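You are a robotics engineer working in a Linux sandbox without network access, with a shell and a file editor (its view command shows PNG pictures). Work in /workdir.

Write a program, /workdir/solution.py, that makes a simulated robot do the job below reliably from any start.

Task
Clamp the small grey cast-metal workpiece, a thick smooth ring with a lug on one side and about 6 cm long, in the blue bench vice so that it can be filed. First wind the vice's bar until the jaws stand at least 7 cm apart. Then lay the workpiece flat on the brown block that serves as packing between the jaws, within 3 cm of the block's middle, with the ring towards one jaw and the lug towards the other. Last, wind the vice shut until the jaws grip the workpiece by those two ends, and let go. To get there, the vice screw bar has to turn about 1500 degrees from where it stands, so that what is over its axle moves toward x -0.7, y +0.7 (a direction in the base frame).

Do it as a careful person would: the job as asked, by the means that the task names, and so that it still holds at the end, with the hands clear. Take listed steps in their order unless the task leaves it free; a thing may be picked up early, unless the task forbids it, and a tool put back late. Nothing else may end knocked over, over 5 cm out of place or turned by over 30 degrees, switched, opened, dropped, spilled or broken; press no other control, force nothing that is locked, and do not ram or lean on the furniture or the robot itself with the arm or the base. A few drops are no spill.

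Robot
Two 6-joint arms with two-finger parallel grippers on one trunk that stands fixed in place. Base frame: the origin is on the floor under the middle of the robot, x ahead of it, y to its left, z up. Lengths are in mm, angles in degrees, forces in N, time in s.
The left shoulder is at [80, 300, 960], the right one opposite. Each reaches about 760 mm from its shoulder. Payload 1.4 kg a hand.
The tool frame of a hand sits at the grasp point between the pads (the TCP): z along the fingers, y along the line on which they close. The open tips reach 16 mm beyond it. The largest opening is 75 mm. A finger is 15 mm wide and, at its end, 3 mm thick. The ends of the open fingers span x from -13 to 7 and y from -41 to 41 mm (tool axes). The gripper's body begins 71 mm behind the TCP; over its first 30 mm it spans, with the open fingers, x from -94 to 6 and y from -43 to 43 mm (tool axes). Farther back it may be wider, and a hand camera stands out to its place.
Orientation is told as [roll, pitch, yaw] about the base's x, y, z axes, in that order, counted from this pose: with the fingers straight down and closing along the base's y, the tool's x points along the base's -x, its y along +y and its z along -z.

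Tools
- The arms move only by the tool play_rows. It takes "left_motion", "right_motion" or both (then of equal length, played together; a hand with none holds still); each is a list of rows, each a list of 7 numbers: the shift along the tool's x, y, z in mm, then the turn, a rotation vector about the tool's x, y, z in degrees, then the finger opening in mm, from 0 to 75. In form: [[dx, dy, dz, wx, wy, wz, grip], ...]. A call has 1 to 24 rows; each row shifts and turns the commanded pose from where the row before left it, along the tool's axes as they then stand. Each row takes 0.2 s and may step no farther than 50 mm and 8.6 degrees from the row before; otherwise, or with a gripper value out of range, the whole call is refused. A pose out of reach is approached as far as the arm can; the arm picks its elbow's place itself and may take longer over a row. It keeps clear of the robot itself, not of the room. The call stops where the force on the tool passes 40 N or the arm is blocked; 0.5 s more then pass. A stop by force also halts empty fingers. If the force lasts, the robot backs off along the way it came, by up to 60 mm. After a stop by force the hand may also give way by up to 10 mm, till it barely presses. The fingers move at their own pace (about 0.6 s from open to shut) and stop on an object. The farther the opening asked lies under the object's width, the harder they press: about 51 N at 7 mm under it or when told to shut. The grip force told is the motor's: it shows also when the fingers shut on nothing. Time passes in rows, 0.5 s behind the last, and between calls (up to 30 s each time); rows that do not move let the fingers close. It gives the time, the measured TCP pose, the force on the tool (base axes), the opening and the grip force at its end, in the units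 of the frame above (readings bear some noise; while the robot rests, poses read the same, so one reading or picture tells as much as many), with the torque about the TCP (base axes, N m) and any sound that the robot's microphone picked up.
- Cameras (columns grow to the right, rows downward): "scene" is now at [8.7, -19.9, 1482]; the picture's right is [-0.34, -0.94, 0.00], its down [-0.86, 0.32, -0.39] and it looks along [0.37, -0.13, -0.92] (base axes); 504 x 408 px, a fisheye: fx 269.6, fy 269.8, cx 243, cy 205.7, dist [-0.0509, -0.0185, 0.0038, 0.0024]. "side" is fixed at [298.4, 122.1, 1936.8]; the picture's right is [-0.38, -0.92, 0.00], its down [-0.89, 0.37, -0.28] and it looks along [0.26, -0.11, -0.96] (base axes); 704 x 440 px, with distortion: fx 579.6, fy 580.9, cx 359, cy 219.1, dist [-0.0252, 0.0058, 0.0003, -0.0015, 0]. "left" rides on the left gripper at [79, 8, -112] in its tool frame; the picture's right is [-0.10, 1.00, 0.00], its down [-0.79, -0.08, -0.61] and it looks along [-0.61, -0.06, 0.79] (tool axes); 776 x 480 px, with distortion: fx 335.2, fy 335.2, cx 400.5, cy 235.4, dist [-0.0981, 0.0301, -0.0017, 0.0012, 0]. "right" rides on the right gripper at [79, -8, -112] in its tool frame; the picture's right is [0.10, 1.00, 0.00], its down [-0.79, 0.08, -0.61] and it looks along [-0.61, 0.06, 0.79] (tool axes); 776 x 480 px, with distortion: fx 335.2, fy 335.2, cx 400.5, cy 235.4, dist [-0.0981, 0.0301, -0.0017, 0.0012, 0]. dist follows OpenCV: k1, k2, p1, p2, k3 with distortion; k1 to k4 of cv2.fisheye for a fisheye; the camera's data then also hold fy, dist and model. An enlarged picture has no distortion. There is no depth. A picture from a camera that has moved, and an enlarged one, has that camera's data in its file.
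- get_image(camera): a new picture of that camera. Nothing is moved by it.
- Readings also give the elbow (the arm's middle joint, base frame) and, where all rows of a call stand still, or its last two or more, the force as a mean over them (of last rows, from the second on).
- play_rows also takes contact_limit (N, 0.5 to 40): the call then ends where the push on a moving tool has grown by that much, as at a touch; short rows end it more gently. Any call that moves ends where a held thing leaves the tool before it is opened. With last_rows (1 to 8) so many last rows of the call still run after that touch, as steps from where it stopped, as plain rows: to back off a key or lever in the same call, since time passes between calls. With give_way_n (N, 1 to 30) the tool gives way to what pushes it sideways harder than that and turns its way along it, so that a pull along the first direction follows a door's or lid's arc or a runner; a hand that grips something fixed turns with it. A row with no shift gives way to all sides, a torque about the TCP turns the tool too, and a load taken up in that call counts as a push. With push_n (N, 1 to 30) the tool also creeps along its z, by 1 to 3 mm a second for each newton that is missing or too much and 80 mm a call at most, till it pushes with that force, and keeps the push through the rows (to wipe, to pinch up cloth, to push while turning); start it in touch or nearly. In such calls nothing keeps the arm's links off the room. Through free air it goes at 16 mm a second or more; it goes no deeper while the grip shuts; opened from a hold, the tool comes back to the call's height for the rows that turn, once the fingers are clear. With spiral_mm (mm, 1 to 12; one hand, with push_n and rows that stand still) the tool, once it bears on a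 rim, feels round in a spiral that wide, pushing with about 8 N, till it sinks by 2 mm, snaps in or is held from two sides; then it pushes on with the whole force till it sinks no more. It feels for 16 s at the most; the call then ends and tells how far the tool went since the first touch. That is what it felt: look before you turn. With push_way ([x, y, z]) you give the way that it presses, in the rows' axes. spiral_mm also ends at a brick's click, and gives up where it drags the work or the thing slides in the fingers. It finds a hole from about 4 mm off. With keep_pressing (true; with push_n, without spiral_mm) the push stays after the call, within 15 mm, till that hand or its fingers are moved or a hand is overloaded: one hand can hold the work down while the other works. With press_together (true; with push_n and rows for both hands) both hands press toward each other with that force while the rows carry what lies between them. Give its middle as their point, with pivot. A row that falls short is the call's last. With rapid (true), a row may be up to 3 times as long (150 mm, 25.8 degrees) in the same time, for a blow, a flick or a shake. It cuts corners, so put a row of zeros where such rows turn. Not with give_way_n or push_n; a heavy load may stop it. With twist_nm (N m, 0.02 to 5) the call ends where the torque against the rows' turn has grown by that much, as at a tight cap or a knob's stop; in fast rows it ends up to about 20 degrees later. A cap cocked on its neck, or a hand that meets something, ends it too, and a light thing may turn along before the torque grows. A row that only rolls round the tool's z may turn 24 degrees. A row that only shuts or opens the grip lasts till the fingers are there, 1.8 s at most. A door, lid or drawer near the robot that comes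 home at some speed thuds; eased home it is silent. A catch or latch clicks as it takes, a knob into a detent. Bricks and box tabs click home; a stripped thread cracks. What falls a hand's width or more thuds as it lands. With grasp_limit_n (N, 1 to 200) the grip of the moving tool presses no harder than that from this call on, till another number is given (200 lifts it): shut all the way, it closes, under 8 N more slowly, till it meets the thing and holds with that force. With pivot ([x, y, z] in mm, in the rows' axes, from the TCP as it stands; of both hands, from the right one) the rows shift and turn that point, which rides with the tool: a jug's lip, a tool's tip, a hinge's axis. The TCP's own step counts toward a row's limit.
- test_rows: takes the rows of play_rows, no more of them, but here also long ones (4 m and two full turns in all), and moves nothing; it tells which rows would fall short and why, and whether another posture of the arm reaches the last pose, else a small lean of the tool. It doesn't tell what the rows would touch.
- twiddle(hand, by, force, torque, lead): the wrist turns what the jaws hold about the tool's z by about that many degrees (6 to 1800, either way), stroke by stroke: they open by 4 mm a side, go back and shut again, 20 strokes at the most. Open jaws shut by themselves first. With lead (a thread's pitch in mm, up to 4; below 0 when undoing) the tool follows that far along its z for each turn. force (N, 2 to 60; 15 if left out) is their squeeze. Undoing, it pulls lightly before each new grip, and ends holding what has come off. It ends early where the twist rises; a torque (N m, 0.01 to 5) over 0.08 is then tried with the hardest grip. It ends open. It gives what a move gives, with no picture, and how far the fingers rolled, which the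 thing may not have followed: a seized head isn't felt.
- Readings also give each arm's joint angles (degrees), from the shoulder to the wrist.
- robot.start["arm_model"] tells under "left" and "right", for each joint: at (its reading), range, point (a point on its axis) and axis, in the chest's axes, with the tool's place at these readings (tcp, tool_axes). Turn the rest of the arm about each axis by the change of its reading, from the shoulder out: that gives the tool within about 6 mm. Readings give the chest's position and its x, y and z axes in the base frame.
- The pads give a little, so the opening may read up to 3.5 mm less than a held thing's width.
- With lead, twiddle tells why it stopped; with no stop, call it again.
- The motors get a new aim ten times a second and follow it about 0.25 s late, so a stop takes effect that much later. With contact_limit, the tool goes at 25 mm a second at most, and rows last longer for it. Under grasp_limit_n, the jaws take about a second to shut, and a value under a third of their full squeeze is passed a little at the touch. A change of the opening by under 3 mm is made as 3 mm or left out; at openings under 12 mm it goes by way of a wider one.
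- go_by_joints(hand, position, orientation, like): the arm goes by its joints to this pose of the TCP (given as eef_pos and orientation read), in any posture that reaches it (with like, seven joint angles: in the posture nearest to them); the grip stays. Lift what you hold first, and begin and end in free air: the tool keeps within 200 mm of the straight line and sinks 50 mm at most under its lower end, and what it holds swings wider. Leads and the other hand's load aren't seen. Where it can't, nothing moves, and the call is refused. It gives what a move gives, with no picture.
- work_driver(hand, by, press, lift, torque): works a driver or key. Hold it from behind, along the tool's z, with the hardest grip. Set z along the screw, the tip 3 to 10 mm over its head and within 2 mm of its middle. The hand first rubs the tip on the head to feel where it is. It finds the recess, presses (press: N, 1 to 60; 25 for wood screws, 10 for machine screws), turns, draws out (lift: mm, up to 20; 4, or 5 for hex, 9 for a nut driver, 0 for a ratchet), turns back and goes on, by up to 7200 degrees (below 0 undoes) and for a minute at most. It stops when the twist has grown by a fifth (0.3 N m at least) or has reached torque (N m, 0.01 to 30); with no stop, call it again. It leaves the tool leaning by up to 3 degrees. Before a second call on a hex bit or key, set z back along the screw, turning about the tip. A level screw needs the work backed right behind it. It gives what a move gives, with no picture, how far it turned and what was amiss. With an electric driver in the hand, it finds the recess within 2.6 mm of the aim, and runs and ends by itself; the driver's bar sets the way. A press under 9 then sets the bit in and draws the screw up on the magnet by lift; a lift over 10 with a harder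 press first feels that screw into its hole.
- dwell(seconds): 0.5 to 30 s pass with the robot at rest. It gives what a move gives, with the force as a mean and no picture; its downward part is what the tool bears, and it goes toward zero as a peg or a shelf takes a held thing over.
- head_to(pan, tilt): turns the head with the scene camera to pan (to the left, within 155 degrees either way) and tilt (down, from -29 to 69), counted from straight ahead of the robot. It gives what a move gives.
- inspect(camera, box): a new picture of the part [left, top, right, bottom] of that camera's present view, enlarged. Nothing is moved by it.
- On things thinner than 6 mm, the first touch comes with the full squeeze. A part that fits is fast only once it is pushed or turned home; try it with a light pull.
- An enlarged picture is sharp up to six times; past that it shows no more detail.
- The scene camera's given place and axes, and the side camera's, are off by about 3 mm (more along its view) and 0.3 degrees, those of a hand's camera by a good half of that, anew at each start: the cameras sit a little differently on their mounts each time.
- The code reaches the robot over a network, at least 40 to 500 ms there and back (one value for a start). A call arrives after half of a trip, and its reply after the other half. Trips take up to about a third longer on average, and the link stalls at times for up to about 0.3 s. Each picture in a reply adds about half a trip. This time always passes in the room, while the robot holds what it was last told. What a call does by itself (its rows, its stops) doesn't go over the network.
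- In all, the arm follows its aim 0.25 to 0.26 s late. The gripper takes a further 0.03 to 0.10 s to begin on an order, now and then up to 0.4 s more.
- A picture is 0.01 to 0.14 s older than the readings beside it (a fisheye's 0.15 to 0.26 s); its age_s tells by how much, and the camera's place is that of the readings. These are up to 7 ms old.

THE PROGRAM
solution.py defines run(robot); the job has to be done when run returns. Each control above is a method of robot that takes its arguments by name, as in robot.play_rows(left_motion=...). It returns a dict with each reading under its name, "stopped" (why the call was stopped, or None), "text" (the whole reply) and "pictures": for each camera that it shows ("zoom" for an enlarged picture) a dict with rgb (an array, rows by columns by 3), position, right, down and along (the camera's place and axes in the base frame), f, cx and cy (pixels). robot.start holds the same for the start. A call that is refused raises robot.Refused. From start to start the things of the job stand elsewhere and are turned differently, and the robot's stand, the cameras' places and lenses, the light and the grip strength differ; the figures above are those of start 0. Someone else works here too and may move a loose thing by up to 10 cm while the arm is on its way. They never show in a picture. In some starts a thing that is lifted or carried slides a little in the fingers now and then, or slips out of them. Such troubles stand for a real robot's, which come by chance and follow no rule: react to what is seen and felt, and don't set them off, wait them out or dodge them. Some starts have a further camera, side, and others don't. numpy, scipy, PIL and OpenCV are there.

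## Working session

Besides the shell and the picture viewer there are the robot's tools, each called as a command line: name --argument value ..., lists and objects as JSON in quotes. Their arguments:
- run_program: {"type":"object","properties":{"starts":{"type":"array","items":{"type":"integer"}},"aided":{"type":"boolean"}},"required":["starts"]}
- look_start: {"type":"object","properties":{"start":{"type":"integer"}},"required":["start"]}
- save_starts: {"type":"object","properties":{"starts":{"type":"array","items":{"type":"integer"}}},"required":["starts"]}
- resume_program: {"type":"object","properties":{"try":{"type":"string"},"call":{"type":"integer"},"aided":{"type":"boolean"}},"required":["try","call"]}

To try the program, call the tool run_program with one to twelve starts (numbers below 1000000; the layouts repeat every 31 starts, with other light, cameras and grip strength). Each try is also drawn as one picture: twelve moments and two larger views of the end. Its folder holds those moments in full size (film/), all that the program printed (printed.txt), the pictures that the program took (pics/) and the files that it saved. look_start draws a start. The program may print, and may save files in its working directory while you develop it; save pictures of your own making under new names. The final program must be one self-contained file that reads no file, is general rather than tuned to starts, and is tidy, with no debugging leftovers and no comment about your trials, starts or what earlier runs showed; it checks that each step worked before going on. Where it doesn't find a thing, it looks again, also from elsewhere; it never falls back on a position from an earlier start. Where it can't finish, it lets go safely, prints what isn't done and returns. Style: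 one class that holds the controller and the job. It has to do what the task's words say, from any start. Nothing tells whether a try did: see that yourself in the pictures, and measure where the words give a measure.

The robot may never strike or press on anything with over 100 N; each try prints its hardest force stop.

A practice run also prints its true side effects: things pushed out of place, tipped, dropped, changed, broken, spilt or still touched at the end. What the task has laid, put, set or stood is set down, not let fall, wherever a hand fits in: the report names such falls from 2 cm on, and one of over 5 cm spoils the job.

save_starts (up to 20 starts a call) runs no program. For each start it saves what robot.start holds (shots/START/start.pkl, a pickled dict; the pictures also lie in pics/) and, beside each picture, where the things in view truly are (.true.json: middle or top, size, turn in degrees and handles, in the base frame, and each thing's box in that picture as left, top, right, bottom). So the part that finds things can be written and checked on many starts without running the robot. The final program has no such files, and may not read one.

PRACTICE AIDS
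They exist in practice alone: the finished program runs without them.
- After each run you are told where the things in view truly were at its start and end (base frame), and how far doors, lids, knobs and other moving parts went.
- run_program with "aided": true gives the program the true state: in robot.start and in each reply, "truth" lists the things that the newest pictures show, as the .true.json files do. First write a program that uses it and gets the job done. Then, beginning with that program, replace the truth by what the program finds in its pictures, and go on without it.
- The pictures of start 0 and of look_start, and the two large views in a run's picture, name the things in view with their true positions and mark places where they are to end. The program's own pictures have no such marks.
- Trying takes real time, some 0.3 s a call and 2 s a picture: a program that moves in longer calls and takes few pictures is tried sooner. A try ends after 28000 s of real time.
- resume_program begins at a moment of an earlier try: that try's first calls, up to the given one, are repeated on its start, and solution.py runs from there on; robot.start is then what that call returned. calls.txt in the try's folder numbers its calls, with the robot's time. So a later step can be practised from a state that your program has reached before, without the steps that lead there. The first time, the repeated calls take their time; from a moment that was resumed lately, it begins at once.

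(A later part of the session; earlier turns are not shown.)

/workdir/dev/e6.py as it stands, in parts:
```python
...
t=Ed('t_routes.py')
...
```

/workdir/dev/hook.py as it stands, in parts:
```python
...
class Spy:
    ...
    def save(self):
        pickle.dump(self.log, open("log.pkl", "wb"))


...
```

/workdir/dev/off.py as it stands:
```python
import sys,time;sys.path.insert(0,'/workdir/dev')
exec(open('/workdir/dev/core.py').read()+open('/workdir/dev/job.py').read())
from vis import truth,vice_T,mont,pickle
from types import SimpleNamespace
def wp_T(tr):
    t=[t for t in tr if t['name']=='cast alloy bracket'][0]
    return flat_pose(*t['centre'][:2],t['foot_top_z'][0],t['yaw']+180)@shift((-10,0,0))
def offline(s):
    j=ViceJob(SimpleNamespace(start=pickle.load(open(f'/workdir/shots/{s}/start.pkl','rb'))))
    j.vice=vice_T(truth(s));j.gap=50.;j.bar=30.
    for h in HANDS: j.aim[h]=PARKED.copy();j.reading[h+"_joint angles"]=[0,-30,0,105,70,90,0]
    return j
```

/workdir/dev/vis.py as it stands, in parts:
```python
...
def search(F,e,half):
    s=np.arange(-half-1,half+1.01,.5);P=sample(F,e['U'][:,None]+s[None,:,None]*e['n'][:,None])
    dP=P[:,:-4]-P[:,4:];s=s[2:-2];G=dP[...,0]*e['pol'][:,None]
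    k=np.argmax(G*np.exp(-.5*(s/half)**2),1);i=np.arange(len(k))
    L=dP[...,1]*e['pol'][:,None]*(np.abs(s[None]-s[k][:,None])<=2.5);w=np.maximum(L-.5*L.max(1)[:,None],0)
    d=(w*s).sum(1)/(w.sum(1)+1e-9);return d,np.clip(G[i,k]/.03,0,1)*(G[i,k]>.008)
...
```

View /workdir/runs/034_start400/film.png

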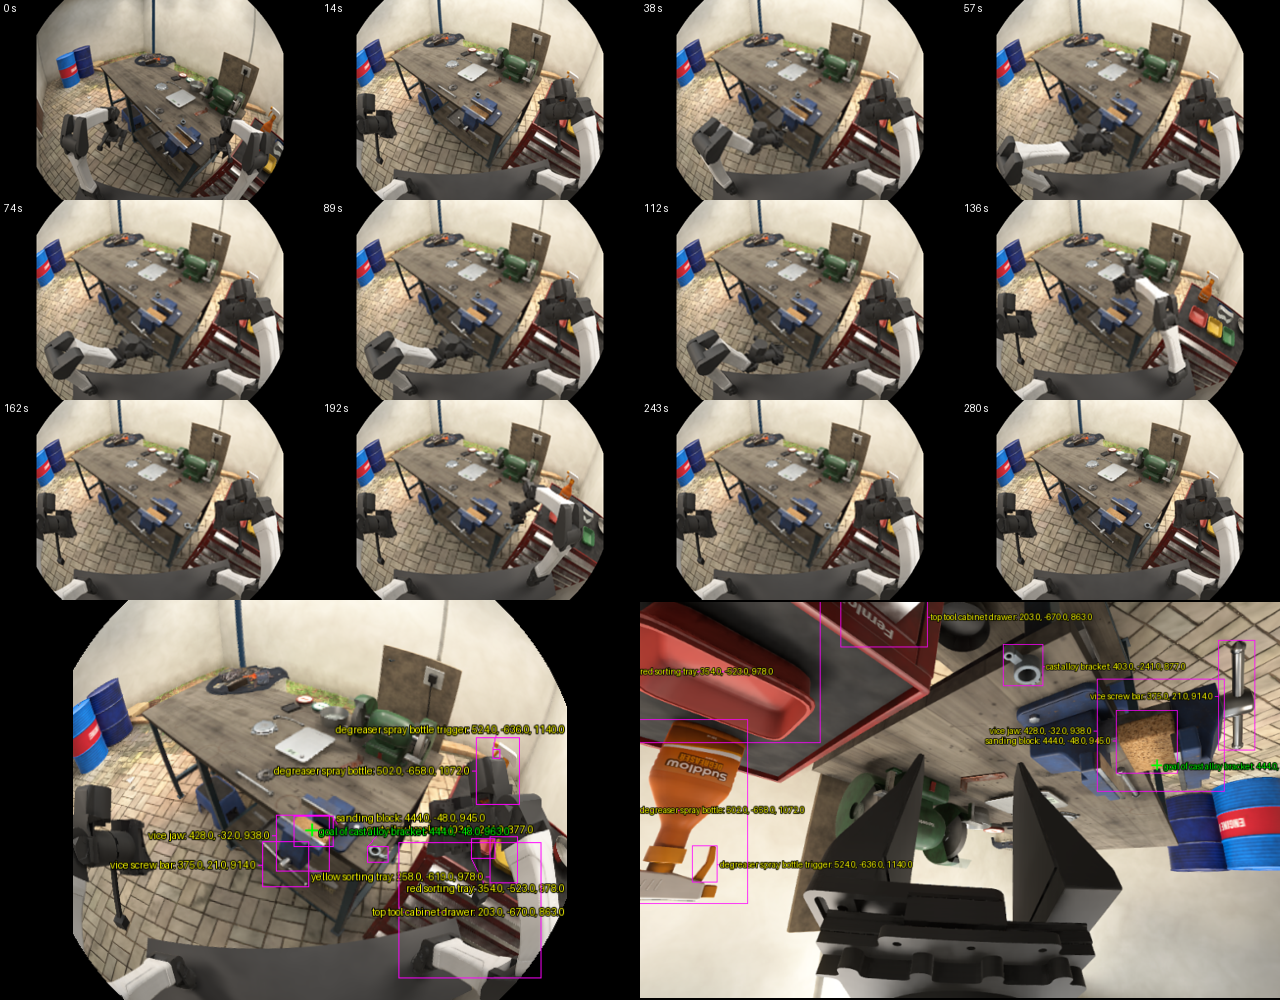

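```bash
cd /workdir; grep  "plan_move\|find_workpiece\|put_down" runs/034_start421/trace.txt | cut -c1-200; ls runs/034_start400/pics | tail -40; sed -n 115,132p runs/034_start400/calls.txt | cut -c1-200
```

```text
#91 t=122 find_workpiece: [ 92.2, 200.6, -0. , 1.8, 0. ], true, None
#92 t=122 plan_move: 125.0, l [ 92.2 200.6 -0. ] az2 t66 l4, l [ 72. 180. 0.] az-40 t66 l4, 320.0
#111 t=156 put_down: [ 71.4, 180.7, 0. , -40.1, 0. ], true, None
#113 t=159 find_workpiece: [ 68.3, 179.7, 0. , -41.1, 0. ], true, None
#114 t=159 plan_move: 108.0, l [ 68.3 179.7 0. ] az9 t63 l4, l [ 24. 194. 0.] az-60 t63 l9, 250.0
#132 t=192 put_down: [ 24.1, 192.9, 0. , -110. , 0. ], true, None
#134 t=195 find_workpiece: [ 25.6, 194. , 0. , -98. , 0. ], true, None
#135 t=195 plan_move: 114.0, l [ 25.6 194. 0. ] az-48 t55 l9, l [ 24. 192. 0.] az-60 t63 l9, 250.0
#153 t=226 put_down: [ 24.4, 192.1, 0. , -110. , 0. ], true, None
#155 t=229 find_workpiece: [ 23.7, 185.4, 0. , -96.1, 0. ], true, None
#156 t=229 plan_move: 123.0, l [ 23.7 185.4 0. ] az-46 t55 l4, l [ 24. 194. 0.] az-60 t63 l9, 250.0
#173 t=257 put_down: [ 25.2, 194.8, 0. , -109.9, 0. ], true, None
#175 t=260 find_workpiece: [ 28.5, 192.2, 0. , -100.6, 0. ], true, None
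#176 t=260 plan_move: 125.0, l [ 28.5 192.2 0. ] az-51 t55 l4, l [ 24. 194. 0.] az-60 t63 l9, 250.0
#195 t=291 put_down: [ 24.3, 194.4, 0. , -109.9, 0. ], true, None
#197 t=294 find_workpiece: [ 28.1, 187.2, 0. , -97.4, 0. ], true, None
#198 t=294 plan_move: 124.0, l [ 28.1 187.2 0. ] az-47 t55 l4, l [ 24. 194. 0.] az-60 t63 l9, 250.0
#217 t=326 put_down: [ 24.3, 194.6, 0. , -110.2, 0. ], true, None
#219 t=329 find_workpiece: [ 25. , 189.7, 0. , -90. , 0. ], true, None
#220 t=329 plan_move: 114.0, l [ 25. 189.7 0. ] az-40 t50 l4, l [ 30. 174. 0.] az-60 t63 l4, 250.0
#239 t=360 put_down: [ 31.3, 174.9, 0. , -109.9, 0. ], true, None
#241 t=364 find_workpiece: [ 34.5, 167.4, 0. , -95.4, 0. ], true, None
#242 t=364 plan_move: 108.0, l [ 34.5 167.4 0. ] az-45 t66 l4, l [ 30. 174. 0.] az-60 t66 l4, 250.0
#257 t=390 put_down: [ 30.4, 174.3, 0. , -110. , 0. ], true, None
#259 t=393 find_workpiece: [ 29.6, 172.6, 0. , -99.1, 0. ], true, None
#260 t=393 plan_move: 108.0, l [ 29.6 172.6 0. ] az-49 t63 l4, l [ 24. 194. 0.] az-60 t63 l9, 250.0
#277 t=422 put_down: [ 24.5, 194.5, 0. , -110.1, 0. ], true, None
#279 t=425 find_workpiece: [ 23.8, 193.4, 0. , -98.7, 0. ], true, None
#280 t=425 plan_move: 116.0, l [ 23.8 193.4 0. ] az-49 t55 l9, l [ 30. 174. 0.] az-60 t66 l4, 250.0
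#298 t=455 put_down: [ 29.2, 174.3, 0. , -109.9, 0. ], true, None
#300 t=458 find_workpiece: [ 27.3, 171.6, 0. , -94.6, 0. ], true, None
#301 t=458 plan_move: 109.0, l [ 27.3 171.6 0. ] az-45 t63 l4, l [ 30. 174. 0.] az-60 t66 l4, 250.0
#318 t=486 put_down: [ 30.6, 173.8, 0. , -110.1, 0. ], true, None
#320 t=490 find_workpiece: [ 32.5, 170.5, 0. , -103. , 0. ], true, None
#321 t=490 plan_move: 108.0, l [ 32.5 170.5 0. ] az-53 t66 l4, l [ 30. 174. 0.] az-60 t66 l4, 250.0
#338 t=518 put_down: [ 30.8, 175.4, 0. , -109.9, 0. ], true, None
#340 t=522 find_workpiece: [ 28.5, 176.4, 0. , -99.9, 0. ], true, None
#341 t=522 plan_move: 107.0, l [ 28.5 176.4 0. ] az-50 t59 l4, l [ 30. 176. 0.] az-60 t63 l4, 250.0
#360 t=553 put_down: [ 30. , 176.5, 0. , -110. , 0. ], true, None
#362 t=556 find_workpiece: [ 30.3, 173.3, 0. , -97.1, 0. ], true, None
#363 t=556 plan_move: 121.0, l [ 30.3 173.3 0. ] az-47 t63 l4, l [ 32. 176. 0.] az-60 t66 l4, 250.0
#379 t=583 put_down: [ 31.5, 176.1, 0. , -110.1, 0. ], true, None
#381 t=586 find_workpiece: [ 31.6, 176.1, 0. , -94.7, 0. ], true, None
#382 t=586 plan_move: 121.0, l [ 31.6 176.1 0. ] az-45 t59 l4, l [ 32. 176. 0.] az-60 t66 l4, 250.0
#399 t=615 put_down: [ 31.2, 175.7, 0. , -110.1, 0. ], true, None
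#401 t=618 find_workpiece: [ 30.2, 175.7, 0. , -99.8, 0. ], true, None
#402 t=618 plan_move: 121.0, l [ 30.2 175.7 0. ] az-50 t59 l4, l [ 32. 178. 0.] az-60 t66 l4, 250.0
#418 t=646 put_down: [ 31.8, 177.9, 0. , -110.2, 0. ], true, None
#420 t=649 find_workpiece: [ 35.6, 175.8, 0. , -101.3, 0. ], true, None
#421 t=649 plan_move: 121.0, l [ 35.6 175.8 0. ] az-51 t63 l4, l [ 32. 178. 0.] az-60 t66 l4, 250.0
#438 t=678 put_down: [ 33. , 177.6, 0. , -110.2, 0. ], true, None
#440 t=681 find_workpiece: [ 34.1, 178.1, 0. , -98.2, 0. ], true, None
#441 t=681 plan_move: 108.0, l [ 34.1 178.1 0. ] az-48 t59 l4, l [ 32. 180. 0.] az-60 t66 l4, 250.0
#457 t=709 put_down: [ 32.4, 179.9, 0. , -110.1, 0. ], true, None
#459 t=712 find_workpiece: [ 31.1, 178.2, 0. , -98. , 0. ], true, None
#460 t=712 plan_move: 108.0, l [ 31.1 178.2 0. ] az-48 t59 l4, l [ 32. 180. 0.] az-60 t66 l4, 250.0
#478 t=742 put_down: [ 32.7, 180.3, 0. , -110.1, 0. ], true, None
#480 t=745 find_workpiece: [ 34.5, 174.6, 0. , -98.9, 0. ], true, None
#481 t=745 plan_move: 109.0, l [ 34.5 174.6 0. ] az-49 t63 l4, l [ 32. 180. 0.] az-60 t66 l4, 250.0
#496 t=771 put_down: [ 33.5, 179. , 0. , -110.2, 0. ], true, None
#498 t=774 find_workpiece: [ 33.8, 180.6, 0. , -99.2, 0. ], true, None
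#499 t=774 plan_move: 109.0, l [ 33.8 180.6 0. ] az-49 t59 l4, l [ 32. 180. 0.] az-60 t66 l4, 250.0
#515 t=802 put_down: [ 31.7, 180.4, 0. , -109.8, 0. ], true, None
#517 t=805 find_workpiece: [ 32.3, 179.1, 0. , -99.3, 0. ], true, None
#518 t=805 plan_move: 106.0, l [ 32.3 179.1 0. ] az-49 t59 l4, l [ 32. 182. 0.] az-60 t63 l4, 250.0
#534 t=832 put_down: [ 31.7, 182.3, 0. , -110.1, 0. ], true, None
#536 t=835 find_workpiece: [ 31.1, 181.3, 0. , -97.1, 0. ], true, None
#537 t=835 plan_move: 119.0, l [ 31.1 181.3 0. ] az-47 t59 l4, l [ 34. 184. 0.] az-60 t63 l4, 250.0
#552 t=861 put_down: [ 34.5, 185.4, 0. , -110. , 0. ], true, None
#554 t=864 find_workpiece: [ 33.5, 183.2, 0. , -97.3, 0. ], true, None
#555 t=864 plan_move: 119.0, l [ 33.5 183.2 0. ] az-47 t59 l4, l [ 34. 184. 0.] az-60 t63 l4, 250.0
#573 t=895 put_down: [ 34.5, 184.3, 0. , -110. , 0. ], true, None
#575 t=898 find_workpiece: [ 34.1, 183.2, 0. , -96.7, 0. ], true, None
#576 t=898 plan_move: 99.0, l [ 34.1 183.2 0. ] az-47 t59 l4, l [ 34. 184. 0.] az-60 t63 l4, 250.0
#593 t=926 put_down: [ 35.6, 184.2, 0. , -110.1, 0. ], true, None
#595 t=930 find_workpiece: [ 37.8, 180.9, 0. , -97.7, 0. ], true, None
#596 t=930 plan_move: 99.0, l [ 37.8 180.9 0. ] az-48 t59 l4, l [ 34. 184. 0.] az-60 t63 l4, 250.0
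#616 t=962 put_down: [ 34.1, 182.1, 0. , -110.2, 0. ], true, None
#618 t=966 find_workpiece: [ 37.6, 181.3, 0. , -98.7, 0. ], true, None
#619 t=966 plan_move: 91.0, l [ 37.6 181.3 0. ] az-59 t66 l4, l [ 58. 176. 0.] az10 t66 l4, 330.0
#636 t=997 put_down: [ 57.8, 177.1, 0. , -29.9, 0. ], true, None
#638 t=1000 find_workpiece: [ 58.6, 172.7, 0. , -27.2, 0. ], true, None
#639 t=1000 plan_move: 67.0, l [ 58.6 172.7 0. ] az-37 t59 l4, l [-48.6 14. 92. ] az-10 t55 l14, 0.0
#658 t=1035 put_down: [-49.4, 12.9, 92. , 0.1, 0. ], true, None
155_zoom.json
155_zoom.png
156_zoom.json
156_zoom.png
157_zoom.json
157_zoom.png
160_right.json
160_right.png
168_zoom.json
168_zoom.png
169_zoom.json
169_zoom.png
170_zoom.json
170_zoom.png
173_right.json
173_right.png
181_zoom.json
181_zoom.png
182_zoom.json
182_zoom.png
183_zoom.json
183_zoom.png
186_right.json
186_right.png
193_zoom.json
193_zoom.png
194_zoom.json
194_zoom.png
195_zoom.json
195_zoom.png
198_right.json
198_right.png
206_zoom.json
206_zoom.png
207_zoom.json
207_zoom.png
208_zoom.json
208_zoom.png
211_right.json
211_right.png
115 148.6 s play_rows
116 150.3 s play_rows
117 153.0 s play_rows
118 156.2 s play_rows
119 159.5 s play_rows
120 159.7 s inspect
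121 162.1 s inspect
122 168.3 s play_rows
123 168.5 s get_image
124 170.5 s play_rows
125 171.9 s play_rows
126 173.8 s play_rows
127 175.1 s play_rows
128 178.2 s play_rows
129 179.1 s go_by_joints
130 179.2 s inspect
131 179.8 s inspect
132 182.3 s inspect
```

```bash
cd /workdir; cat > dev/t_skew.py <<'EOF'
import glob,re,numpy as np,sys
wrap=lambda a,p=360:(a+p/2)%p-p/2
rows=[]
for f in sorted(glob.glob('runs/0[2-9]*/trace.txt')):
    if int(f[5:8])<int(sys.argv[1]): continue
    last=None;plan=None;put=False
    for l in open(f):
        m=re.search(r'find_workpiece: \[([^\]]*)\]',l)
        if m:
            v=[float(x) for x in m[1].split(',')]
            if plan and put:
                (h,paz,pt,pl,place,az,t,lf,yaw,y0)=plan
                rows.append((f[5:17],h,wrap(paz-y0),pt,pl,t,lf,place[2],wrap(v[3]-yaw),np.hypot(v[0]-place[0],v[1]-place[1])))
            last=v;plan=None;put=False
        m=re.search(r'plan_move: [^,]*, (\w) \[([^\]]*)\] az(-?\d+) t(\d+) l(\d+), \w \[([^\]]*)\] az(-?\d+) t(\d+) l(\d+), ([\d.]+)',l)
        if m and last:
            plan=(m[1],int(m[3]),int(m[4]),int(m[5]),[float(x) for x in m[6].split()],int(m[7]),int(m[8]),int(m[9]),float(m[10]),last[3])
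        if 'put_down' in l: put=True
        if 'Trouble' in l: plan=None
rows.sort(key=lambda r:abs(wrap(r[2],180)))
seen=0
for r in rows:
    if r[0]=='034_start421':
        seen+=1
        if seen>8: continue
    sk=wrap(r[2],180)
    print("%s %s skew %4.0f  pick t%d l%-2d put t%d l%-2d z%-2d  yawerr %5.1f (toward less skew %5.1f) d %.0f"%(r[0],r[1],r[2],r[3],r[4],r[5],r[6],r[7],r[8],r[8]*np.sign(round(sk)),r[9]))
EOF
python3 dev/t_skew.py 27
```

```text
033_start401 r skew    0  pick t55 l4  put t45 l4  z92  yawerr  -0.1 (toward less skew  -0.0) d 7
033_start409 r skew   -0  pick t55 l4  put t45 l4  z92  yawerr   3.9 (toward less skew   0.0) d 4
033_start411 l skew   -0  pick t50 l4  put t50 l9  z92  yawerr   1.2 (toward less skew   0.0) d 2
033_start410 r skew   -0  pick t63 l4  put t50 l9  z92  yawerr   2.1 (toward less skew   0.0) d 6
034_start421 l skew    0  pick t66 l4  put t66 l4  z0   yawerr  -1.1 (toward less skew  -0.0) d 4
027_start207 r skew   -0  pick t50 l4  put t38 l4  z92  yawerr   0.1 (toward less skew   0.0) d 2
031_start204 r skew   -0  pick t45 l9  put t45 l4  z92  yawerr   1.3 (toward less skew   0.0) d 2
033_start404 l skew   -0  pick t45 l4  put t45 l4  z92  yawerr   1.6 (toward less skew   0.0) d 3
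034_start413 r skew  180  pick t66 l4  put t55 l4  z92  yawerr  -2.8 (toward less skew  -0.0) d 7
033_start401 l skew   -0  pick t55 l4  put t55 l4  z0   yawerr  -0.1 (toward less skew  -0.0) d 3
034_start414 l skew    0  pick t50 l4  put t50 l9  z92  yawerr   1.8 (toward less skew   0.0) d 2
027_start200 l skew  170  pick t50 l4  put t50 l4  z92  yawerr  -0.6 (toward less skew   0.6) d 2
027_start204 l skew  -10  pick t63 l4  put t55 l14 z92  yawerr   9.8 (toward less skew  -9.8) d 2
033_start406 r skew  -10  pick t55 l4  put t45 l9  z92  yawerr  -4.3 (toward less skew   4.3) d 3
033_start408 l skew  170  pick t59 l4  put t59 l9  z92  yawerr  -1.8 (toward less skew   1.8) d 2
027_start202 r skew -170  pick t59 l4  put t50 l4  z92  yawerr  -9.2 (toward less skew  -9.2) d 5
027_start203 r skew  170  pick t69 l4  put t66 l14 z92  yawerr  -5.4 (toward less skew   5.4) d 7
034_start422 l skew  170  pick t30 l4  put t30 l4  z92  yawerr  -0.7 (toward less skew   0.7) d 1
034_start417 l skew  170  pick t50 l4  put t50 l4  z92  yawerr   1.3 (toward less skew  -1.3) d 5
032_start204 r skew  -10  pick t45 l9  put t50 l14 z92  yawerr   3.0 (toward less skew  -3.0) d 3
034_start420 r skew  170  pick t69 l4  put t66 l14 z92  yawerr  -6.1 (toward less skew   6.1) d 13
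034_start420 l skew  160  pick t38 l4  put t38 l4  z0   yawerr  -1.5 (toward less skew   1.5) d 2
031_start204 r skew  -20  pick t45 l9  put t50 l14 z92  yawerr   1.3 (toward less skew  -1.3) d 4
032_start204 r skew  -20  pick t45 l9  put t50 l14 z92  yawerr   1.4 (toward less skew  -1.4) d 5
033_start409 l skew   20  pick t55 l4  put t55 l4  z0   yawerr   0.1 (toward less skew   0.1) d 2
027_start205 l skew  160  pick t30 l4  put t30 l4  z92  yawerr   5.3 (toward less skew  -5.3) d 3
034_start415 r skew  160  pick t45 l4  put t38 l4  z92  yawerr  -2.1 (toward less skew   2.1) d 1
034_start416 l skew  160  pick t30 l4  put t30 l4  z92  yawerr  -3.2 (toward less skew   3.2) d 5
033_start403 l skew   20  pick t50 l4  put t50 l4  z0   yawerr   1.5 (toward less skew   1.5) d 0
033_start405 r skew  -20  pick t50 l4  put t50 l4  z0   yawerr   4.4 (toward less skew  -4.4) d 5
033_start405 r skew -150  pick t38 l4  put t38 l4  z92  yawerr   0.2 (toward less skew   0.2) d 3
034_start418 l skew  150  pick t30 l4  put t30 l4  z92  yawerr  -3.0 (toward less skew   3.0) d 6
027_start201 l skew  150  pick t30 l4  put t30 l4  z92  yawerr  -1.9 (toward less skew   1.9) d 4
027_start200 l skew -150  pick t50 l4  put t50 l4  z0   yawerr   2.7 (toward less skew   2.7) d 1
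034_start414 l skew  -30  pick t50 l4  put t50 l4  z0   yawerr  -0.5 (toward less skew   0.5) d 1
034_start419 r skew -150  pick t55 l4  put t45 l4  z92  yawerr  -0.4 (toward less skew  -0.4) d 2
027_start202 l skew -150  pick t63 l4  put t63 l4  z0   yawerr   4.2 (toward less skew   4.2) d 4
027_start207 l skew   30  pick t50 l4  put t50 l4  z0   yawerr   0.3 (toward less skew   0.3) d 6
034_start417 l skew -150  pick t50 l4  put t50 l4  z0   yawerr   1.4 (toward less skew   1.4) d 4
034_start419 l skew -150  pick t59 l4  put t63 l4  z0   yawerr  -3.8 (toward less skew  -3.8) d 2
033_start407 l skew  150  pick t50 l4  put t50 l9  z92  yawerr  -4.2 (toward less skew   4.2) d 3
027_start203 l skew  150  pick t38 l4  put t38 l4  z0   yawerr  -2.2 (toward less skew   2.2) d 3
027_start252 l skew  150  pick t50 l4  put t50 l9  z92  yawerr  -1.9 (toward less skew   1.9) d 3
033_start402 r skew -150  pick t50 l4  put t38 l4  z92  yawerr   0.8 (toward less skew   0.8) d 1
027_start253 l skew  150  pick t59 l4  put t55 l9  z92  yawerr   0.3 (toward less skew  -0.3) d 1
034_start412 l skew  150  pick t50 l4  put t50 l9  z92  yawerr   2.4 (toward less skew  -2.4) d 5
033_start403 l skew  150  pick t55 l4  put t55 l9  z92  yawerr   1.6 (toward less skew  -1.6) d 1
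033_start408 l skew  140  pick t55 l4  put t55 l4  z0   yawerr  -4.3 (toward less skew   4.3) d 5
033_start410 l skew  -40  pick t50 l4  put t50 l4  z0   yawerr -11.8 (toward less skew  11.8) d 4
034_start421 l skew   40  pick t66 l4  put t66 l4  z0   yawerr   2.8 (toward less skew   2.8) d 3
027_start206 r skew  140  pick t45 l4  put t50 l9  z92  yawerr  -3.7 (toward less skew   3.7) d 2
034_start400 r skew   40  pick t50 l4  put t38 l4  z0   yawerr -22.4 (toward less skew -22.4) d 2
027_start284 l skew  140  pick t55 l4  put t55 l14 z92  yawerr  -7.3 (toward less skew   7.3) d 6
027_start315 l skew  140  pick t55 l4  put t55 l14 z92  yawerr  -8.5 (toward less skew   8.5) d 7
033_start400 r skew   40  pick t50 l4  put t50 l4  z0   yawerr   3.0 (toward less skew   3.0) d 2
034_start421 l skew   50  pick t55 l4  put t63 l9  z0   yawerr  12.6 (toward less skew  12.6) d 8
034_start421 l skew   50  pick t63 l4  put t66 l4  z0   yawerr   7.0 (toward less skew   7.0) d 4
033_start411 l skew   50  pick t55 l4  put t55 l4  z0   yawerr  13.1 (toward less skew  13.1) d 0
034_start421 l skew   50  pick t55 l9  put t66 l4  z0   yawerr  15.4 (toward less skew  15.4) d 4
034_start421 l skew   50  pick t59 l4  put t66 l4  z0   yawerr  10.2 (toward less skew  10.2) d 2
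034_start421 l skew   50  pick t59 l4  put t63 l4  z0   yawerr  12.3 (toward less skew  12.3) d 5
034_start421 l skew   50  pick t59 l4  put t63 l4  z0   yawerr  11.3 (toward less skew  11.3) d 4
033_start402 l skew -130  pick t63 l4  put t63 l4  z0   yawerr  11.7 (toward less skew  11.7) d 5
```

```bash
cd /workdir; cut -c1-230 runs/034_start418/trace.txt | head -40; echo; grep -v "push_bar" runs/034_start419/trace.txt | cut -c1-230 | head -60
```

```text
#13 t=16 find_vice: [512.6, 264. , 869.9, 0. , 0. , 44.7], 52.1, 30.0
#13 t=16 plan_crank: right, [ 8.8, 3.2, -3.4], [ 3.4, -9.4, -0. ]
   hand fit: found 0.77 cam miss [-3.8  1.9 -4.6  1.2  2.3 -2.5] tcp miss [-2.  -3.9 -3.3] sigma [1.8 2.8 1.5 0.6 0.5 0.6]
#16 t=23 sight_vice: right, [-0.1, 0.1, 0.5, -0.5, 1.2, -3.3, -0.4, -0.9, -0.5]
   hand fit: found 0.89 cam miss [-3.6  0.7 -1.5  0.   1.1 -0.6] tcp miss [-1.2 -0.7  0.7] sigma [0.9 1.9 1.  0.5 0.2 0.3]
#18 t=25 sight_vice: right, [-0.1, -0.1, 0.2, 0.5, 1.1, -4.4, -0.5, -2.2, -0.1]
#22 t=28 approach: [-0.3, -0.7, -2.5, 0.2, 0.3, -0.1], push, [-0.5, 0.1, 0.3], true, None
#24 t=31 push_bar: by 73 ff 0.00 felt -0.05 finger 11 bar 30 gap 52.1 R 59 x 0.8, [None, None], [-3.7, -0.6, 1.2]
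#25 t=32 push_bar: by 32 ff 0.00 felt 0.17 finger 28 bar 45 gap 52.4 R 58 x -0.3, [None, None], [ 6.6, 2.4, -1.9]
#26 t=33 push_bar: by 32 ff 0.09 felt 0.23 finger 51 bar 68 gap 52.8 R 61 x 0.5, [None, None], [ 5.9, 3. , -2.4]
  #27 STOP stopped in row 7 (right hand): the force on the tool passed its limit at 46 N (the readings are from after the stop); the commanded pose is now the measured one
Trouble while winding the vice open: stopped in row 7 (right hand): the force on the tool passed its limit at 46 N (the readings are from after the stop); the commanded pose is now the measured one
#31 t=43 measure_vice: 52.7, 69.0, [None, None]
   hand fit: found 0.87 cam miss [ 1.6  0.  -2.6  0.3  0.3 -0.2] tcp miss [-1.2 -2.7 -1.9] sigma [1.3 2.2 1.  0.4 0.3 0.4]
#34 t=49 sight_vice: right, [-0.2, 0.1, 0.3, 0.3, 1.5, -4.6, -0.5, -3.1, 0.1]
   hand fit: found 0.75 cam miss [ 0.4 -4.8  2.6 -1.4 -0.4  0. ] tcp miss [1.8 0.  0.1] sigma [1.3 2.3 1.1 0.6 0.3 0.3]
#36 t=51 sight_vice: right, [-0.2, 0.3, 0.3, 0.1, 0.7, -4.4, 0.5, -2.3, 1.1]
#37 t=52 approach: [ 1. , -1.1, -1.1, -0.1, 0.3, 0.2], push, [-3.3, -0.5, 1.1], true, None
#39 t=55 push_bar: by 73 ff 0.00 felt 0.10 finger 50 bar 69 gap 52.7 R 62 x -3.1, [None, None], [ 6.3, 0.4, -1.7]
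#40 t=56 push_bar: by 32 ff 0.05 felt 0.17 finger 70 bar 87 gap 53.0 R 64 x 1.4, [None, None], [ 5.3, 1. , -2.4]
#41 t=57 push_bar: by 32 ff 0.11 felt 0.15 finger 91 bar 108 gap 53.3 R 62 x 3.1, [None, None], [ 3.1, 0.7, -2.4]
#42 t=59 push_bar: by 100 ff 0.13 felt 0.21 finger 169 bar 186 gap 54.6 R 47 x 1.4, [None, None], [ 3.7, -4.1, -2.3]
#43 t=61 push_bar: by 100 ff 0.17 felt 0.22 finger 262 bar 279 gap 56.2 R 57 x -1.6, [None, None], [-1.5, -2.5, 3.6]
#44 t=63 push_bar: by 100 ff 0.20 felt 0.20 finger 352 bar 369 gap 57.7 R 47 x -4.7, [None, None], [1. , 4. , 2.4]
#45 t=65 push_bar: by 100 ff 0.20 felt 0.20 finger 452 bar 469 gap 59.3 R 63 x -0.6, [None, None], [ 4.4, 2.3, -3.4]
#46 t=67 push_bar: by 100 ff 0.20 felt 0.24 finger 542 bar 559 gap 60.8 R 55 x 2.4, [None, None], [-0.8, -4.4, -0.3]
#47 t=69 push_bar: by 100 ff 0.22 felt 0.27 finger 639 bar 656 gap 62.4 R 63 x -0.0, [None, None], [-1.3, -1.6, 4.6]
#48 t=71 push_bar: by 100 ff 0.24 felt 0.22 finger 743 bar 760 gap 64.2 R 63 x -2.3, [None, None], [4.8, 4. , 0.6]
#49 t=74 push_bar: by 100 ff 0.23 felt 0.22 finger 841 bar 858 gap 65.8 R 63 x 0.4, [None, None], [ 4.5, 0.7, -4.5]
#50 t=76 push_bar: by 100 ff 0.23 felt 0.34 finger 941 bar 958 gap 67.5 R 71 x 1.2, [None, None], [-4.4, -3.7, 2.9]
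#51 t=78 push_bar: by 100 ff 0.28 felt 0.23 finger 1041 bar 1058 gap 69.1 R 58 x -0.0, [None, None], [-2. , 0.5, 5.7]
#52 t=80 push_bar: by 100 ff 0.25 felt 0.23 finger 1148 bar 1165 gap 70.9 R 67 x -3.7, [None, None], [ 4.6, 3.1, -2.4]
#53 t=82 push_bar: by 100 ff 0.24 felt 0.17 finger 1249 bar 1266 gap 72.6 R 62 x 2.0, [None, None], [ 0.3, -2.5, -1.7]
#54 t=84 push_bar: by 100 ff 0.21 felt 0.23 finger 1348 bar 1365 gap 74.3 R 62 x 0.5, [None, None], [-1.5, -1.9, 3.7]
#55 t=86 push_bar: by 100 ff 0.22 felt 0.18 finger 1445 bar 1462 gap 75.9 R 51 x -2.9, [None, None], [0.2, 3.8, 2.5]
#56 t=88 push_bar: by 68 ff 0.20 felt 0.43 finger 1502 bar 1519 gap 76.8 R 55 x -2.0, [None, None], [13.4, 5.6, -5.9]
#57 t=89 push_bar: by 11 ff 0.31 felt 0.54 finger 1503 bar 1520 gap 76.8 R 56 x -2.0, [None, None], [14. , 7. , -7.3]
#58 t=90 push_bar: by 10 ff 0.42 felt 0.26 finger 1528 bar 1545 gap 77.3 R 73 x -6.7, [None, None], [ 3.1, 3.5, -3.4]
#59 t=91 push_bar: by 0 ff 0.00 felt -0.01 finger 1526 bar 1545 gap 77.3 R 67 x -0.0, [None, None], [ 1.1, -0.4, 0.1]
#60 t=92 push_bar: by -35 ff 0.00 felt -0.11 finger 1497 bar 1545 gap 77.3 R 60 x -0.1, [None, None], [-4.9, -0.6, 1.7]

#12 t=14 find_vice: [ 597.8, -165.3, 872.9, 0. , 0. , -0.2], 52.1, 30.0
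#12 t=14 plan_crank: left, [ 8.8, -3.2, -3.4], [ 3.4, 9.4, -0. ]
   hand fit: found 0.88 cam miss [ -1.1   9.1 -11.9  -1.8   4.1  -1. ] tcp miss [-14.8   2.   15.6] sigma [1.1 2.5 1.2 0.6 0.2 0.3]
#16 t=22 sight_vice: left, [-0.7, -1.2, 0.8, -3.1, 0.3, -1.3, -9.4, 6.1, 1.7]
   hand fit: found 0.93 cam miss [ 0.5  1.1 -3.7  0.5 -0.2 -0.3] tcp miss [-1.4  2.6  1.3] sigma [1.6 2.3 1.1 0.5 0.4 0.4]
#18 t=24 sight_vice: left, [-0.6, -1.2, 1.5, -3.5, -0. , -1.5, -9.6, 6.1, 4.9]
#20 t=26 approach: [ 0.1, 0.1, -0.4, -0.3, -0. , -0.2], push, [-1.2, 0.4, 0.5], true, None
#45 t=71 measure_vice: 76.8, 78.0, [None, None]
#46 t=71 find_workpiece: [117.4, 232.8, 0. , 92.3, 0. ], true, None
#47 t=71 plan_move: inf, l [117.4 232.8 0. ] az92 t10 l4, l [-48.4 0. 92. ] az0 t10 l4, 0.0
   hand fit: found 0.73 cam miss [ 4.9 19.7  8.8  1.9 -0.5  3. ] tcp miss [ 9.3 -2.1 15.4] sigma [5.2 4.  1.9 0.8 0.9 0.6]
#50 t=82 sight_vice: left, [-0.7, -0.7, -0.6, -1.1, -0.4, -1. , -6.4, 12.9, 7.8]
   track: ring 0.99 lug 0.65 [-1.1  2.2  3.   0.4  0.  -1.2]
#50 t=82 sight_workpiece: [115.5, 234.5, 1.3, 91.3, 0. ], true, None, [-0.7, -0.7, -0.4, -1.2, -0.3, -1.5, -6.9, 12.4, 7.6]
#54 t=88 approach: [ 0.6, -0.6, -9.9, 0.2, 0.2, -0.3], push, [-1.9, 0.1, 0.8], true, None
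   hand fit: found 0.87 cam miss [-16.7  -9.3   7.8  -0.8  -1.7  -0.3] tcp miss [  5.  -20.5  -7.9] sigma [ 8.9 15.7 21.7  2.7  5.1  3.5]
#55 t=88 sight_vice: left, [-1.4, -0.7, 0.2, -0.7, 0. , -1.5, -4.1, 9.7, 8. ]
   track: ring 0.48 lug 0.23 [0.2 9.3 7.8 0.3 0.2 0.1]
Trouble while laying the workpiece on the block: the workpiece is not where it was seen
#57 t=92 measure_vice: 76.8, 78.0, [None, None]
#58 t=92 find_workpiece: [117.4, 232.8, 0. , 92.2, 0. ], true, None
#59 t=92 plan_move: inf, l [117.4 232.8 0. ] az92 t10 l4, l [-48.4 0. 92. ] az0 t10 l4, 0.0
   hand fit: found 0.61 cam miss [ 7.2  4.9  4.3 -1.1  1.2  0.2] tcp miss [3.5 8.6 8.6] sigma [ 6.  11.1  3.6  1.5  0.9  1.9]
#62 t=103 sight_vice: left, [-1.3, -0.8, -0.7, -0.5, -1.5, -1.9, -3.3, 12.4, 9. ]
   track: ring 0.96 lug 0.64 [-0.8 -1.   4.2  0.4  0.1 -0.9]
#62 t=103 sight_workpiece: [115.7, 231.9, 1.6, 91.5, 0. ], true, None, [-1.2, -0.8, -0.3, -1. , -1.2, -2.4, -4.7, 12.9, 8. ]
#65 t=108 approach: [ 0.9, 1.6, -0.1, -0.2, -0.2, 0.3], push, [ 0.2, -0.2, -1. ], true, None
   hand fit: found 0.77 cam miss [-8.5 -6.   0.1  0.6 -1.5  0.1] tcp miss [  0.3 -11.7  -8. ] sigma [ 8.4 30.6 21.5  4.7  4.7  5.8]
#66 t=108 sight_vice: left, [-1.6, -0.5, -0.2, 0.1, -0.4, -2.3, -4.7, 12. , 7.8]
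   track: ring 0.86 lug 0.41 [-0.3  8.8 -0.5  0.1  0.4  0.6]
#66 t=108 sight_workpiece: [119.8, 238.3, -0.5, 92.8, 0. ], true, None, [-1.7, -0.5, 0.3, -0.7, -0.5, -2.3, -2.8, 10.5, 8.1]
#68 t=110 approach: [ -1.4, 0. , -11.1, 0.4, 1. , -0.2], push, [-1.3, 0.3, 1.4], true, None
   hand fit: found 0.94 cam miss [-4.5 -3.1  6.9 -1.8 -1.   0.2] tcp miss [ 3.5 -7.7  1. ] sigma [ 7.7 16.4 21.5  2.5  4.7  3.6]
#69 t=110 sight_vice: left, [-1.7, -0.5, 0.3, -1.2, -0.2, -2.1, -3.3, 10.3, 8.1]
   track: ring 0.55 lug 0.48 [-0.9  3.8  1.8 -0.1  0.1  0.2]
Trouble while laying the workpiece on the block: the workpiece is not where it was seen
#71 t=114 measure_vice: 76.8, 78.0, [None, None]
#72 t=114 find_workpiece: [117.4, 232.8, 0. , 92.3, 0. ], true, None
#73 t=114 plan_move: inf, l [117.4 232.8 0. ] az92 t10 l4, l [-48.4 0. 92. ] az0 t10 l4, 0.0
   hand fit: found 0.77 cam miss [18.5 14.5  7.1 -0.6 -1.   3. ] tcp miss [ 7.4  9.8 16.6] sigma [2.8 2.  2.1 0.4 0.7 0.5]
#76 t=125 sight_vice: left, [-1.6, -0.9, -0.7, 0.1, -1.7, -1.3, -1.5, 14.6, 11. ]
   track: ring 0.93 lug 0.63 [-1.4  0.3  4.4  0.5  0.1 -1.6]
#76 t=125 sight_workpiece: [114.8, 232.6, 2. , 91. , 0. ], true, None, [-1.6, -0.9, -0.5, 0.1, -1.6, -1.9, -1.9, 14.4, 10.5]
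#80 t=131 approach: [-0.7, -0.4, -9.9, 0.2, 0.8, -0.1], push, [-2.5, 0.5, 1.4], true, None
   hand fit: found 0.84 cam miss [-14.6 -12.9   6.5  -2.3  -0.8   0.2] tcp miss [  0.9 -16.6  -8.4] sigma [10.7 15.1 23.4  2.4  5.4  3.5]
#81 t=131 sight_vice: left, [-2.1, -0.5, 0. , -0.7, -1.2, -1.4, -1.4, 12.6, 10. ]
   track: ring 0.53 lug 0.38 [ 0.7  5.1  5.3 -0.1  0.1 -0.1]
Trouble while laying the workpiece on the block: the workpiece is not where it was seen
#83 t=135 measure_vice: 76.9, 78.0, [None, None]
#84 t=135 find_workpiece: [117.4, 232.8, 0. , 92.3, 0. ], true, None
#85 t=135 plan_move: inf, l [117.4 232.8 0. ] az92 t10 l4, l [-48.4 0. 92. ] az0 t10 l4, 0.0
   hand fit: found 0.76 cam miss [17.7 12.7  7.1 -0.3 -1.1  2.2] tcp miss [ 7.9  9.8 14.5] sigma [2.9 2.  2.2 0.4 0.7 0.5]
#88 t=146 sight_vice: left, [-1.9, -0.9, -1.1, 0.8, -2.2, -0.8, 1.2, 17.1, 12.5]
   track: ring 0.93 lug 0.56 [-0.9  1.4  7.1  0.6  0.  -1.7]
#88 t=146 sight_workpiece: [114.1, 233.5, 2.9, 91.2, 0. ], true, None, [-1.9, -0.8, -0.7, 0.8, -2.1, -1.9, 0.3, 16.9, 11.8]
#91 t=151 approach: [ 1.2, 0.7, 0.2, -0.2, -0.1, -0.3], push, [ 0.6, -0.3, -1.2], true, None
   hand fit: found 0.85 cam miss [-10.3  -5.5   7.6  -0.4  -1.5   0.7] tcp miss [  4.2 -15.6  -4.9] sigma [ 9.2 21.5 19.7  3.3  4.4  4.2]
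#92 t=151 sight_vice: left, [-2.2, -0.6, -0.3, 0.7, -1.6, -1.7, 0.4, 16.1, 11.6]
   track: ring 0.82 lug 0.56 [-1.1  8.5  4.8  0.4  0.4 -0.3]
#92 t=151 sight_workpiece: [118.6, 237.8, 1.1, 91.9, 0. ], true, None, [-2.2, -0.3, 0.3, -0.7, -1.1, -2.3, 1. , 16. , 11.7]
```

```bash
cd /workdir; ls runs/034_start419/pics | grep left.png; cat dev/t_drag.py | head -40; cat dev/resume.py; cat dev/exp10.py
```

```text
000_left.png
018_left.png
020_left.png
061_left.png
067_left.png
076_left.png
081_left.png
084_left.png
093_left.png
099_left.png
108_left.png
112_left.png
115_left.png
119_left.png
131_left.png
140_left.png
176_left.png
178_left.png
214_left.png
216_left.png
from t_plan import *
np.set_printoptions(precision=1,suppress=True,linewidth=200)
def one(j,s):
    r=j.plan_move();print(s,j.piece[:3,3],'cost %.0f'%r[3],end='')
    if np.isfinite(r[3]): print();return None
    t=time.time()
    try: hand,pose,way=j.plan_drag(r[4])
    except RuntimeError as e: print(e);return None
    print('   ',hand,'az %.0f tilt %.0f'%(heading(pose[:3,2]),np.degrees(np.arccos(-pose[2,2]))),'x',pose[:3,0],'way',way[-1],'%.0f'%heading(-way[-1]),'%.1f'%j.clearance(hand,j.solve(hand,pose),0,j.fixtures()),'%.1fs'%(time.time()-t))
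    return way
if sys.argv[1:]==['line']:
    j=prepared(5)
    for x in (179,177,175,168,161,154,147,140,130,120):
      for y in (203,211):
        j.piece[:2,3]=x,y;one(j,5)
else:
  for s in [int(a) for a in sys.argv[1:]] or (4,5,16,17,20,21,23,25):
    j=prepared(s)
    for k in range(4):
        way=one(j,s)
        if way is None: break
        j.piece=shift(way[-1])@j.piece


def restored(robot, folder, n):
    log = pickle.load(open(f"/workdir/runs/{folder}/log.pkl", "rb"))
    first = pickle.load(open(f"/workdir/shots/0/start.pkl", "rb"))
    spy = Spy(robot)
    spy.start = first
    j = ViceJob(spy)
    vars(j).update(log[n]["state"])
    for e in log[:n]:
        spy.note(e["reply"])
        if e["name"] == "get_image" and e["kwargs"]["camera"] == "scene":
            j.scene = view_of(e["reply"]["pictures"]["scene"])
    j.reading = [e["reply"] for e in log[:n] if "left_joint angles" in e["reply"]][-1]
    spy.job, spy.n = j, n
    return j


def report(j, hand, tag):
    j.robot.get_image(camera=hand)
    T = j.tool(hand)
    print(tag, "tip", apply(T, [TIP_CORNER])[0], "aim z %.0f" % apply(j.tool(hand, j.aim[hand] + j.error[hand][:6]), [TIP_CORNER])[0][2],
          "true", true_piece(j), "room %.1f" % j.clearance(hand, j.joints(hand), 0.0, BENCH))


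def run(robot):
    import io, contextlib
    j = restored(robot, FOLDER, FIRST)
    j.mendings = 0
    ViceJob.fold_arms = lambda self: None
    text = io.StringIO()
    with contextlib.redirect_stdout(text):
        try:
            j.run()
        except Exception:
            traceback.print_exc(file=text)
    open("trace.txt", "w").write(text.getvalue())
    print("\n".join(line[:170] for line in text.getvalue().split("\n") if not re.search("push_bar|sight_|hand fit|track|approach|pick_up", line))[-1800:])
    j.robot.save()
```

```bash
cd /workdir; python3 -c "
from PIL import Image
ims=[Image.open('runs/034_start419/pics/%03d_left.png'%k) for k in (61,67,84,99)]
W,H=ims[0].size
o=Image.new('RGB',(2*W,2*H))
for i,m in enumerate(ims): o.paste(m,(i%2*W,i//2*H))
o.save('v/a419.png')"
```

```text
(no output)
```

View /workdir/v/a419.png

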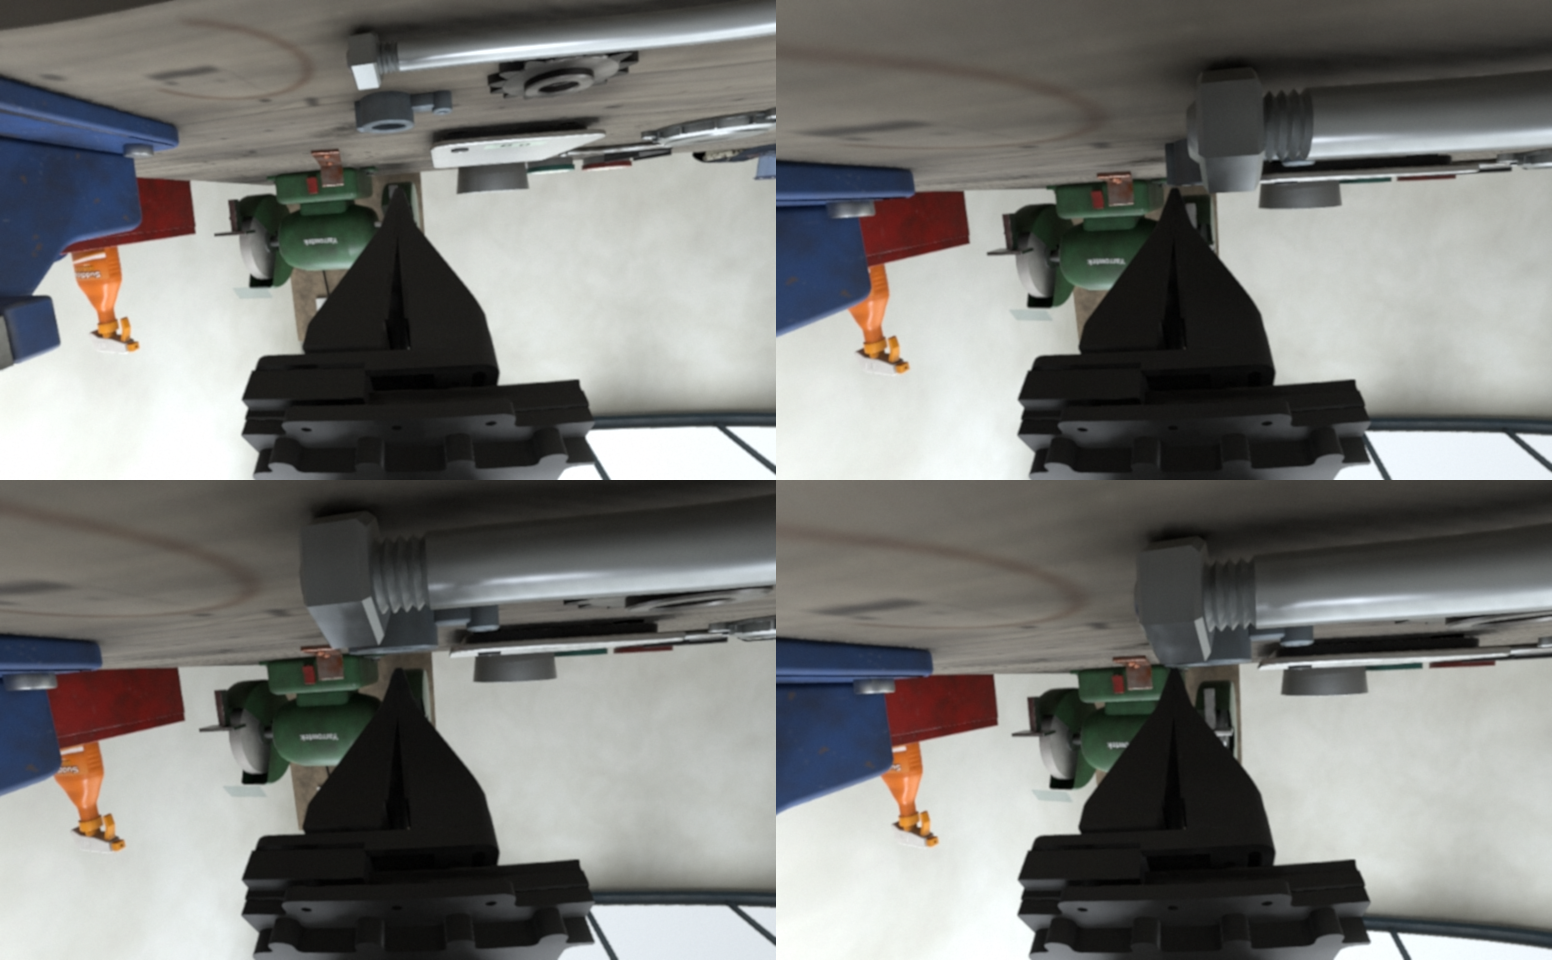

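```bash
cd /workdir; cat dev/t_txt.py; python3 dev/t_txt.py 034_start418 24 29 right 2>&1 | cut -c1-400; ls runs/034_start418/film runs/034_start418/pics | head -50
```

```text
from off import *
np.set_printoptions(precision=1,suppress=True,linewidth=200)
L=pickle.load(open(f'../runs/{sys.argv[1]}/log.pkl','rb'))
lo,hi=int(sys.argv[2]),int(sys.argv[3]);h=sys.argv[4] if len(sys.argv)>4 else 'left'
for e,nx in zip(L,L[1:]):
    if lo<=e['n']<=hi and e['name']=='play_rows':
        r=e['reply'];a=np.array(r[h+'_joint angles'])[[0,1,3,4,5,6]]-(0,0,0,0,90,0)
        a=a*(MIRROR[h],1,1,1,MIRROR[h],MIRROR[h])
        print(e['n'],len(e['kwargs'].get(h+'_motion',[])),'rows aim',nx['state']['aim'][h],'read',a,'F',r[h+'_ft_force'])
        t=r['text'].split('\n');print('    ',[x for x in t if not x.startswith(('left_','right_','time_s','chest','head'))][:3])
Traceback (most recent call last):
  File "/workdir/dev/t_txt.py", line 3, in <module>
    L=pickle.load(open(f'../runs/{sys.argv[1]}/log.pkl','rb'))
                  ~~~~^^^^^^^^^^^^^^^^^^^^^^^^^^^^^^^^^^^^^^^
FileNotFoundError: [Errno 2] No such file or directory: '../runs/034_start418/log.pkl'
runs/034_start418/film:
00_0s.png
01_14s.png
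02_28s.png
03_49s.png
04_67s.png
05_80s.png
06_98s.png
07_113s.png
08_139s.png
09_164s.png
10_183s.png
11_216s.png

runs/034_start418/pics:
000_left.json
000_left.png
000_right.json
000_right.png
000_scene.json
000_scene.png
000_side.json
000_side.png
009_scene.json
009_scene.png
010_zoom.json
010_zoom.png
012_scene.json
012_scene.png
014_zoom.json
014_zoom.png
018_right.json
018_right.png
020_right.json
020_right.png
036_zoom.json
036_zoom.png
040_right.json
040_right.png
042_right.json
042_right.png
077_zoom.json
077_zoom.png
078_zoom.json
078_zoom.png
079_zoom.json
079_zoom.png
082_left.json
082_left.png
095_left.json
```

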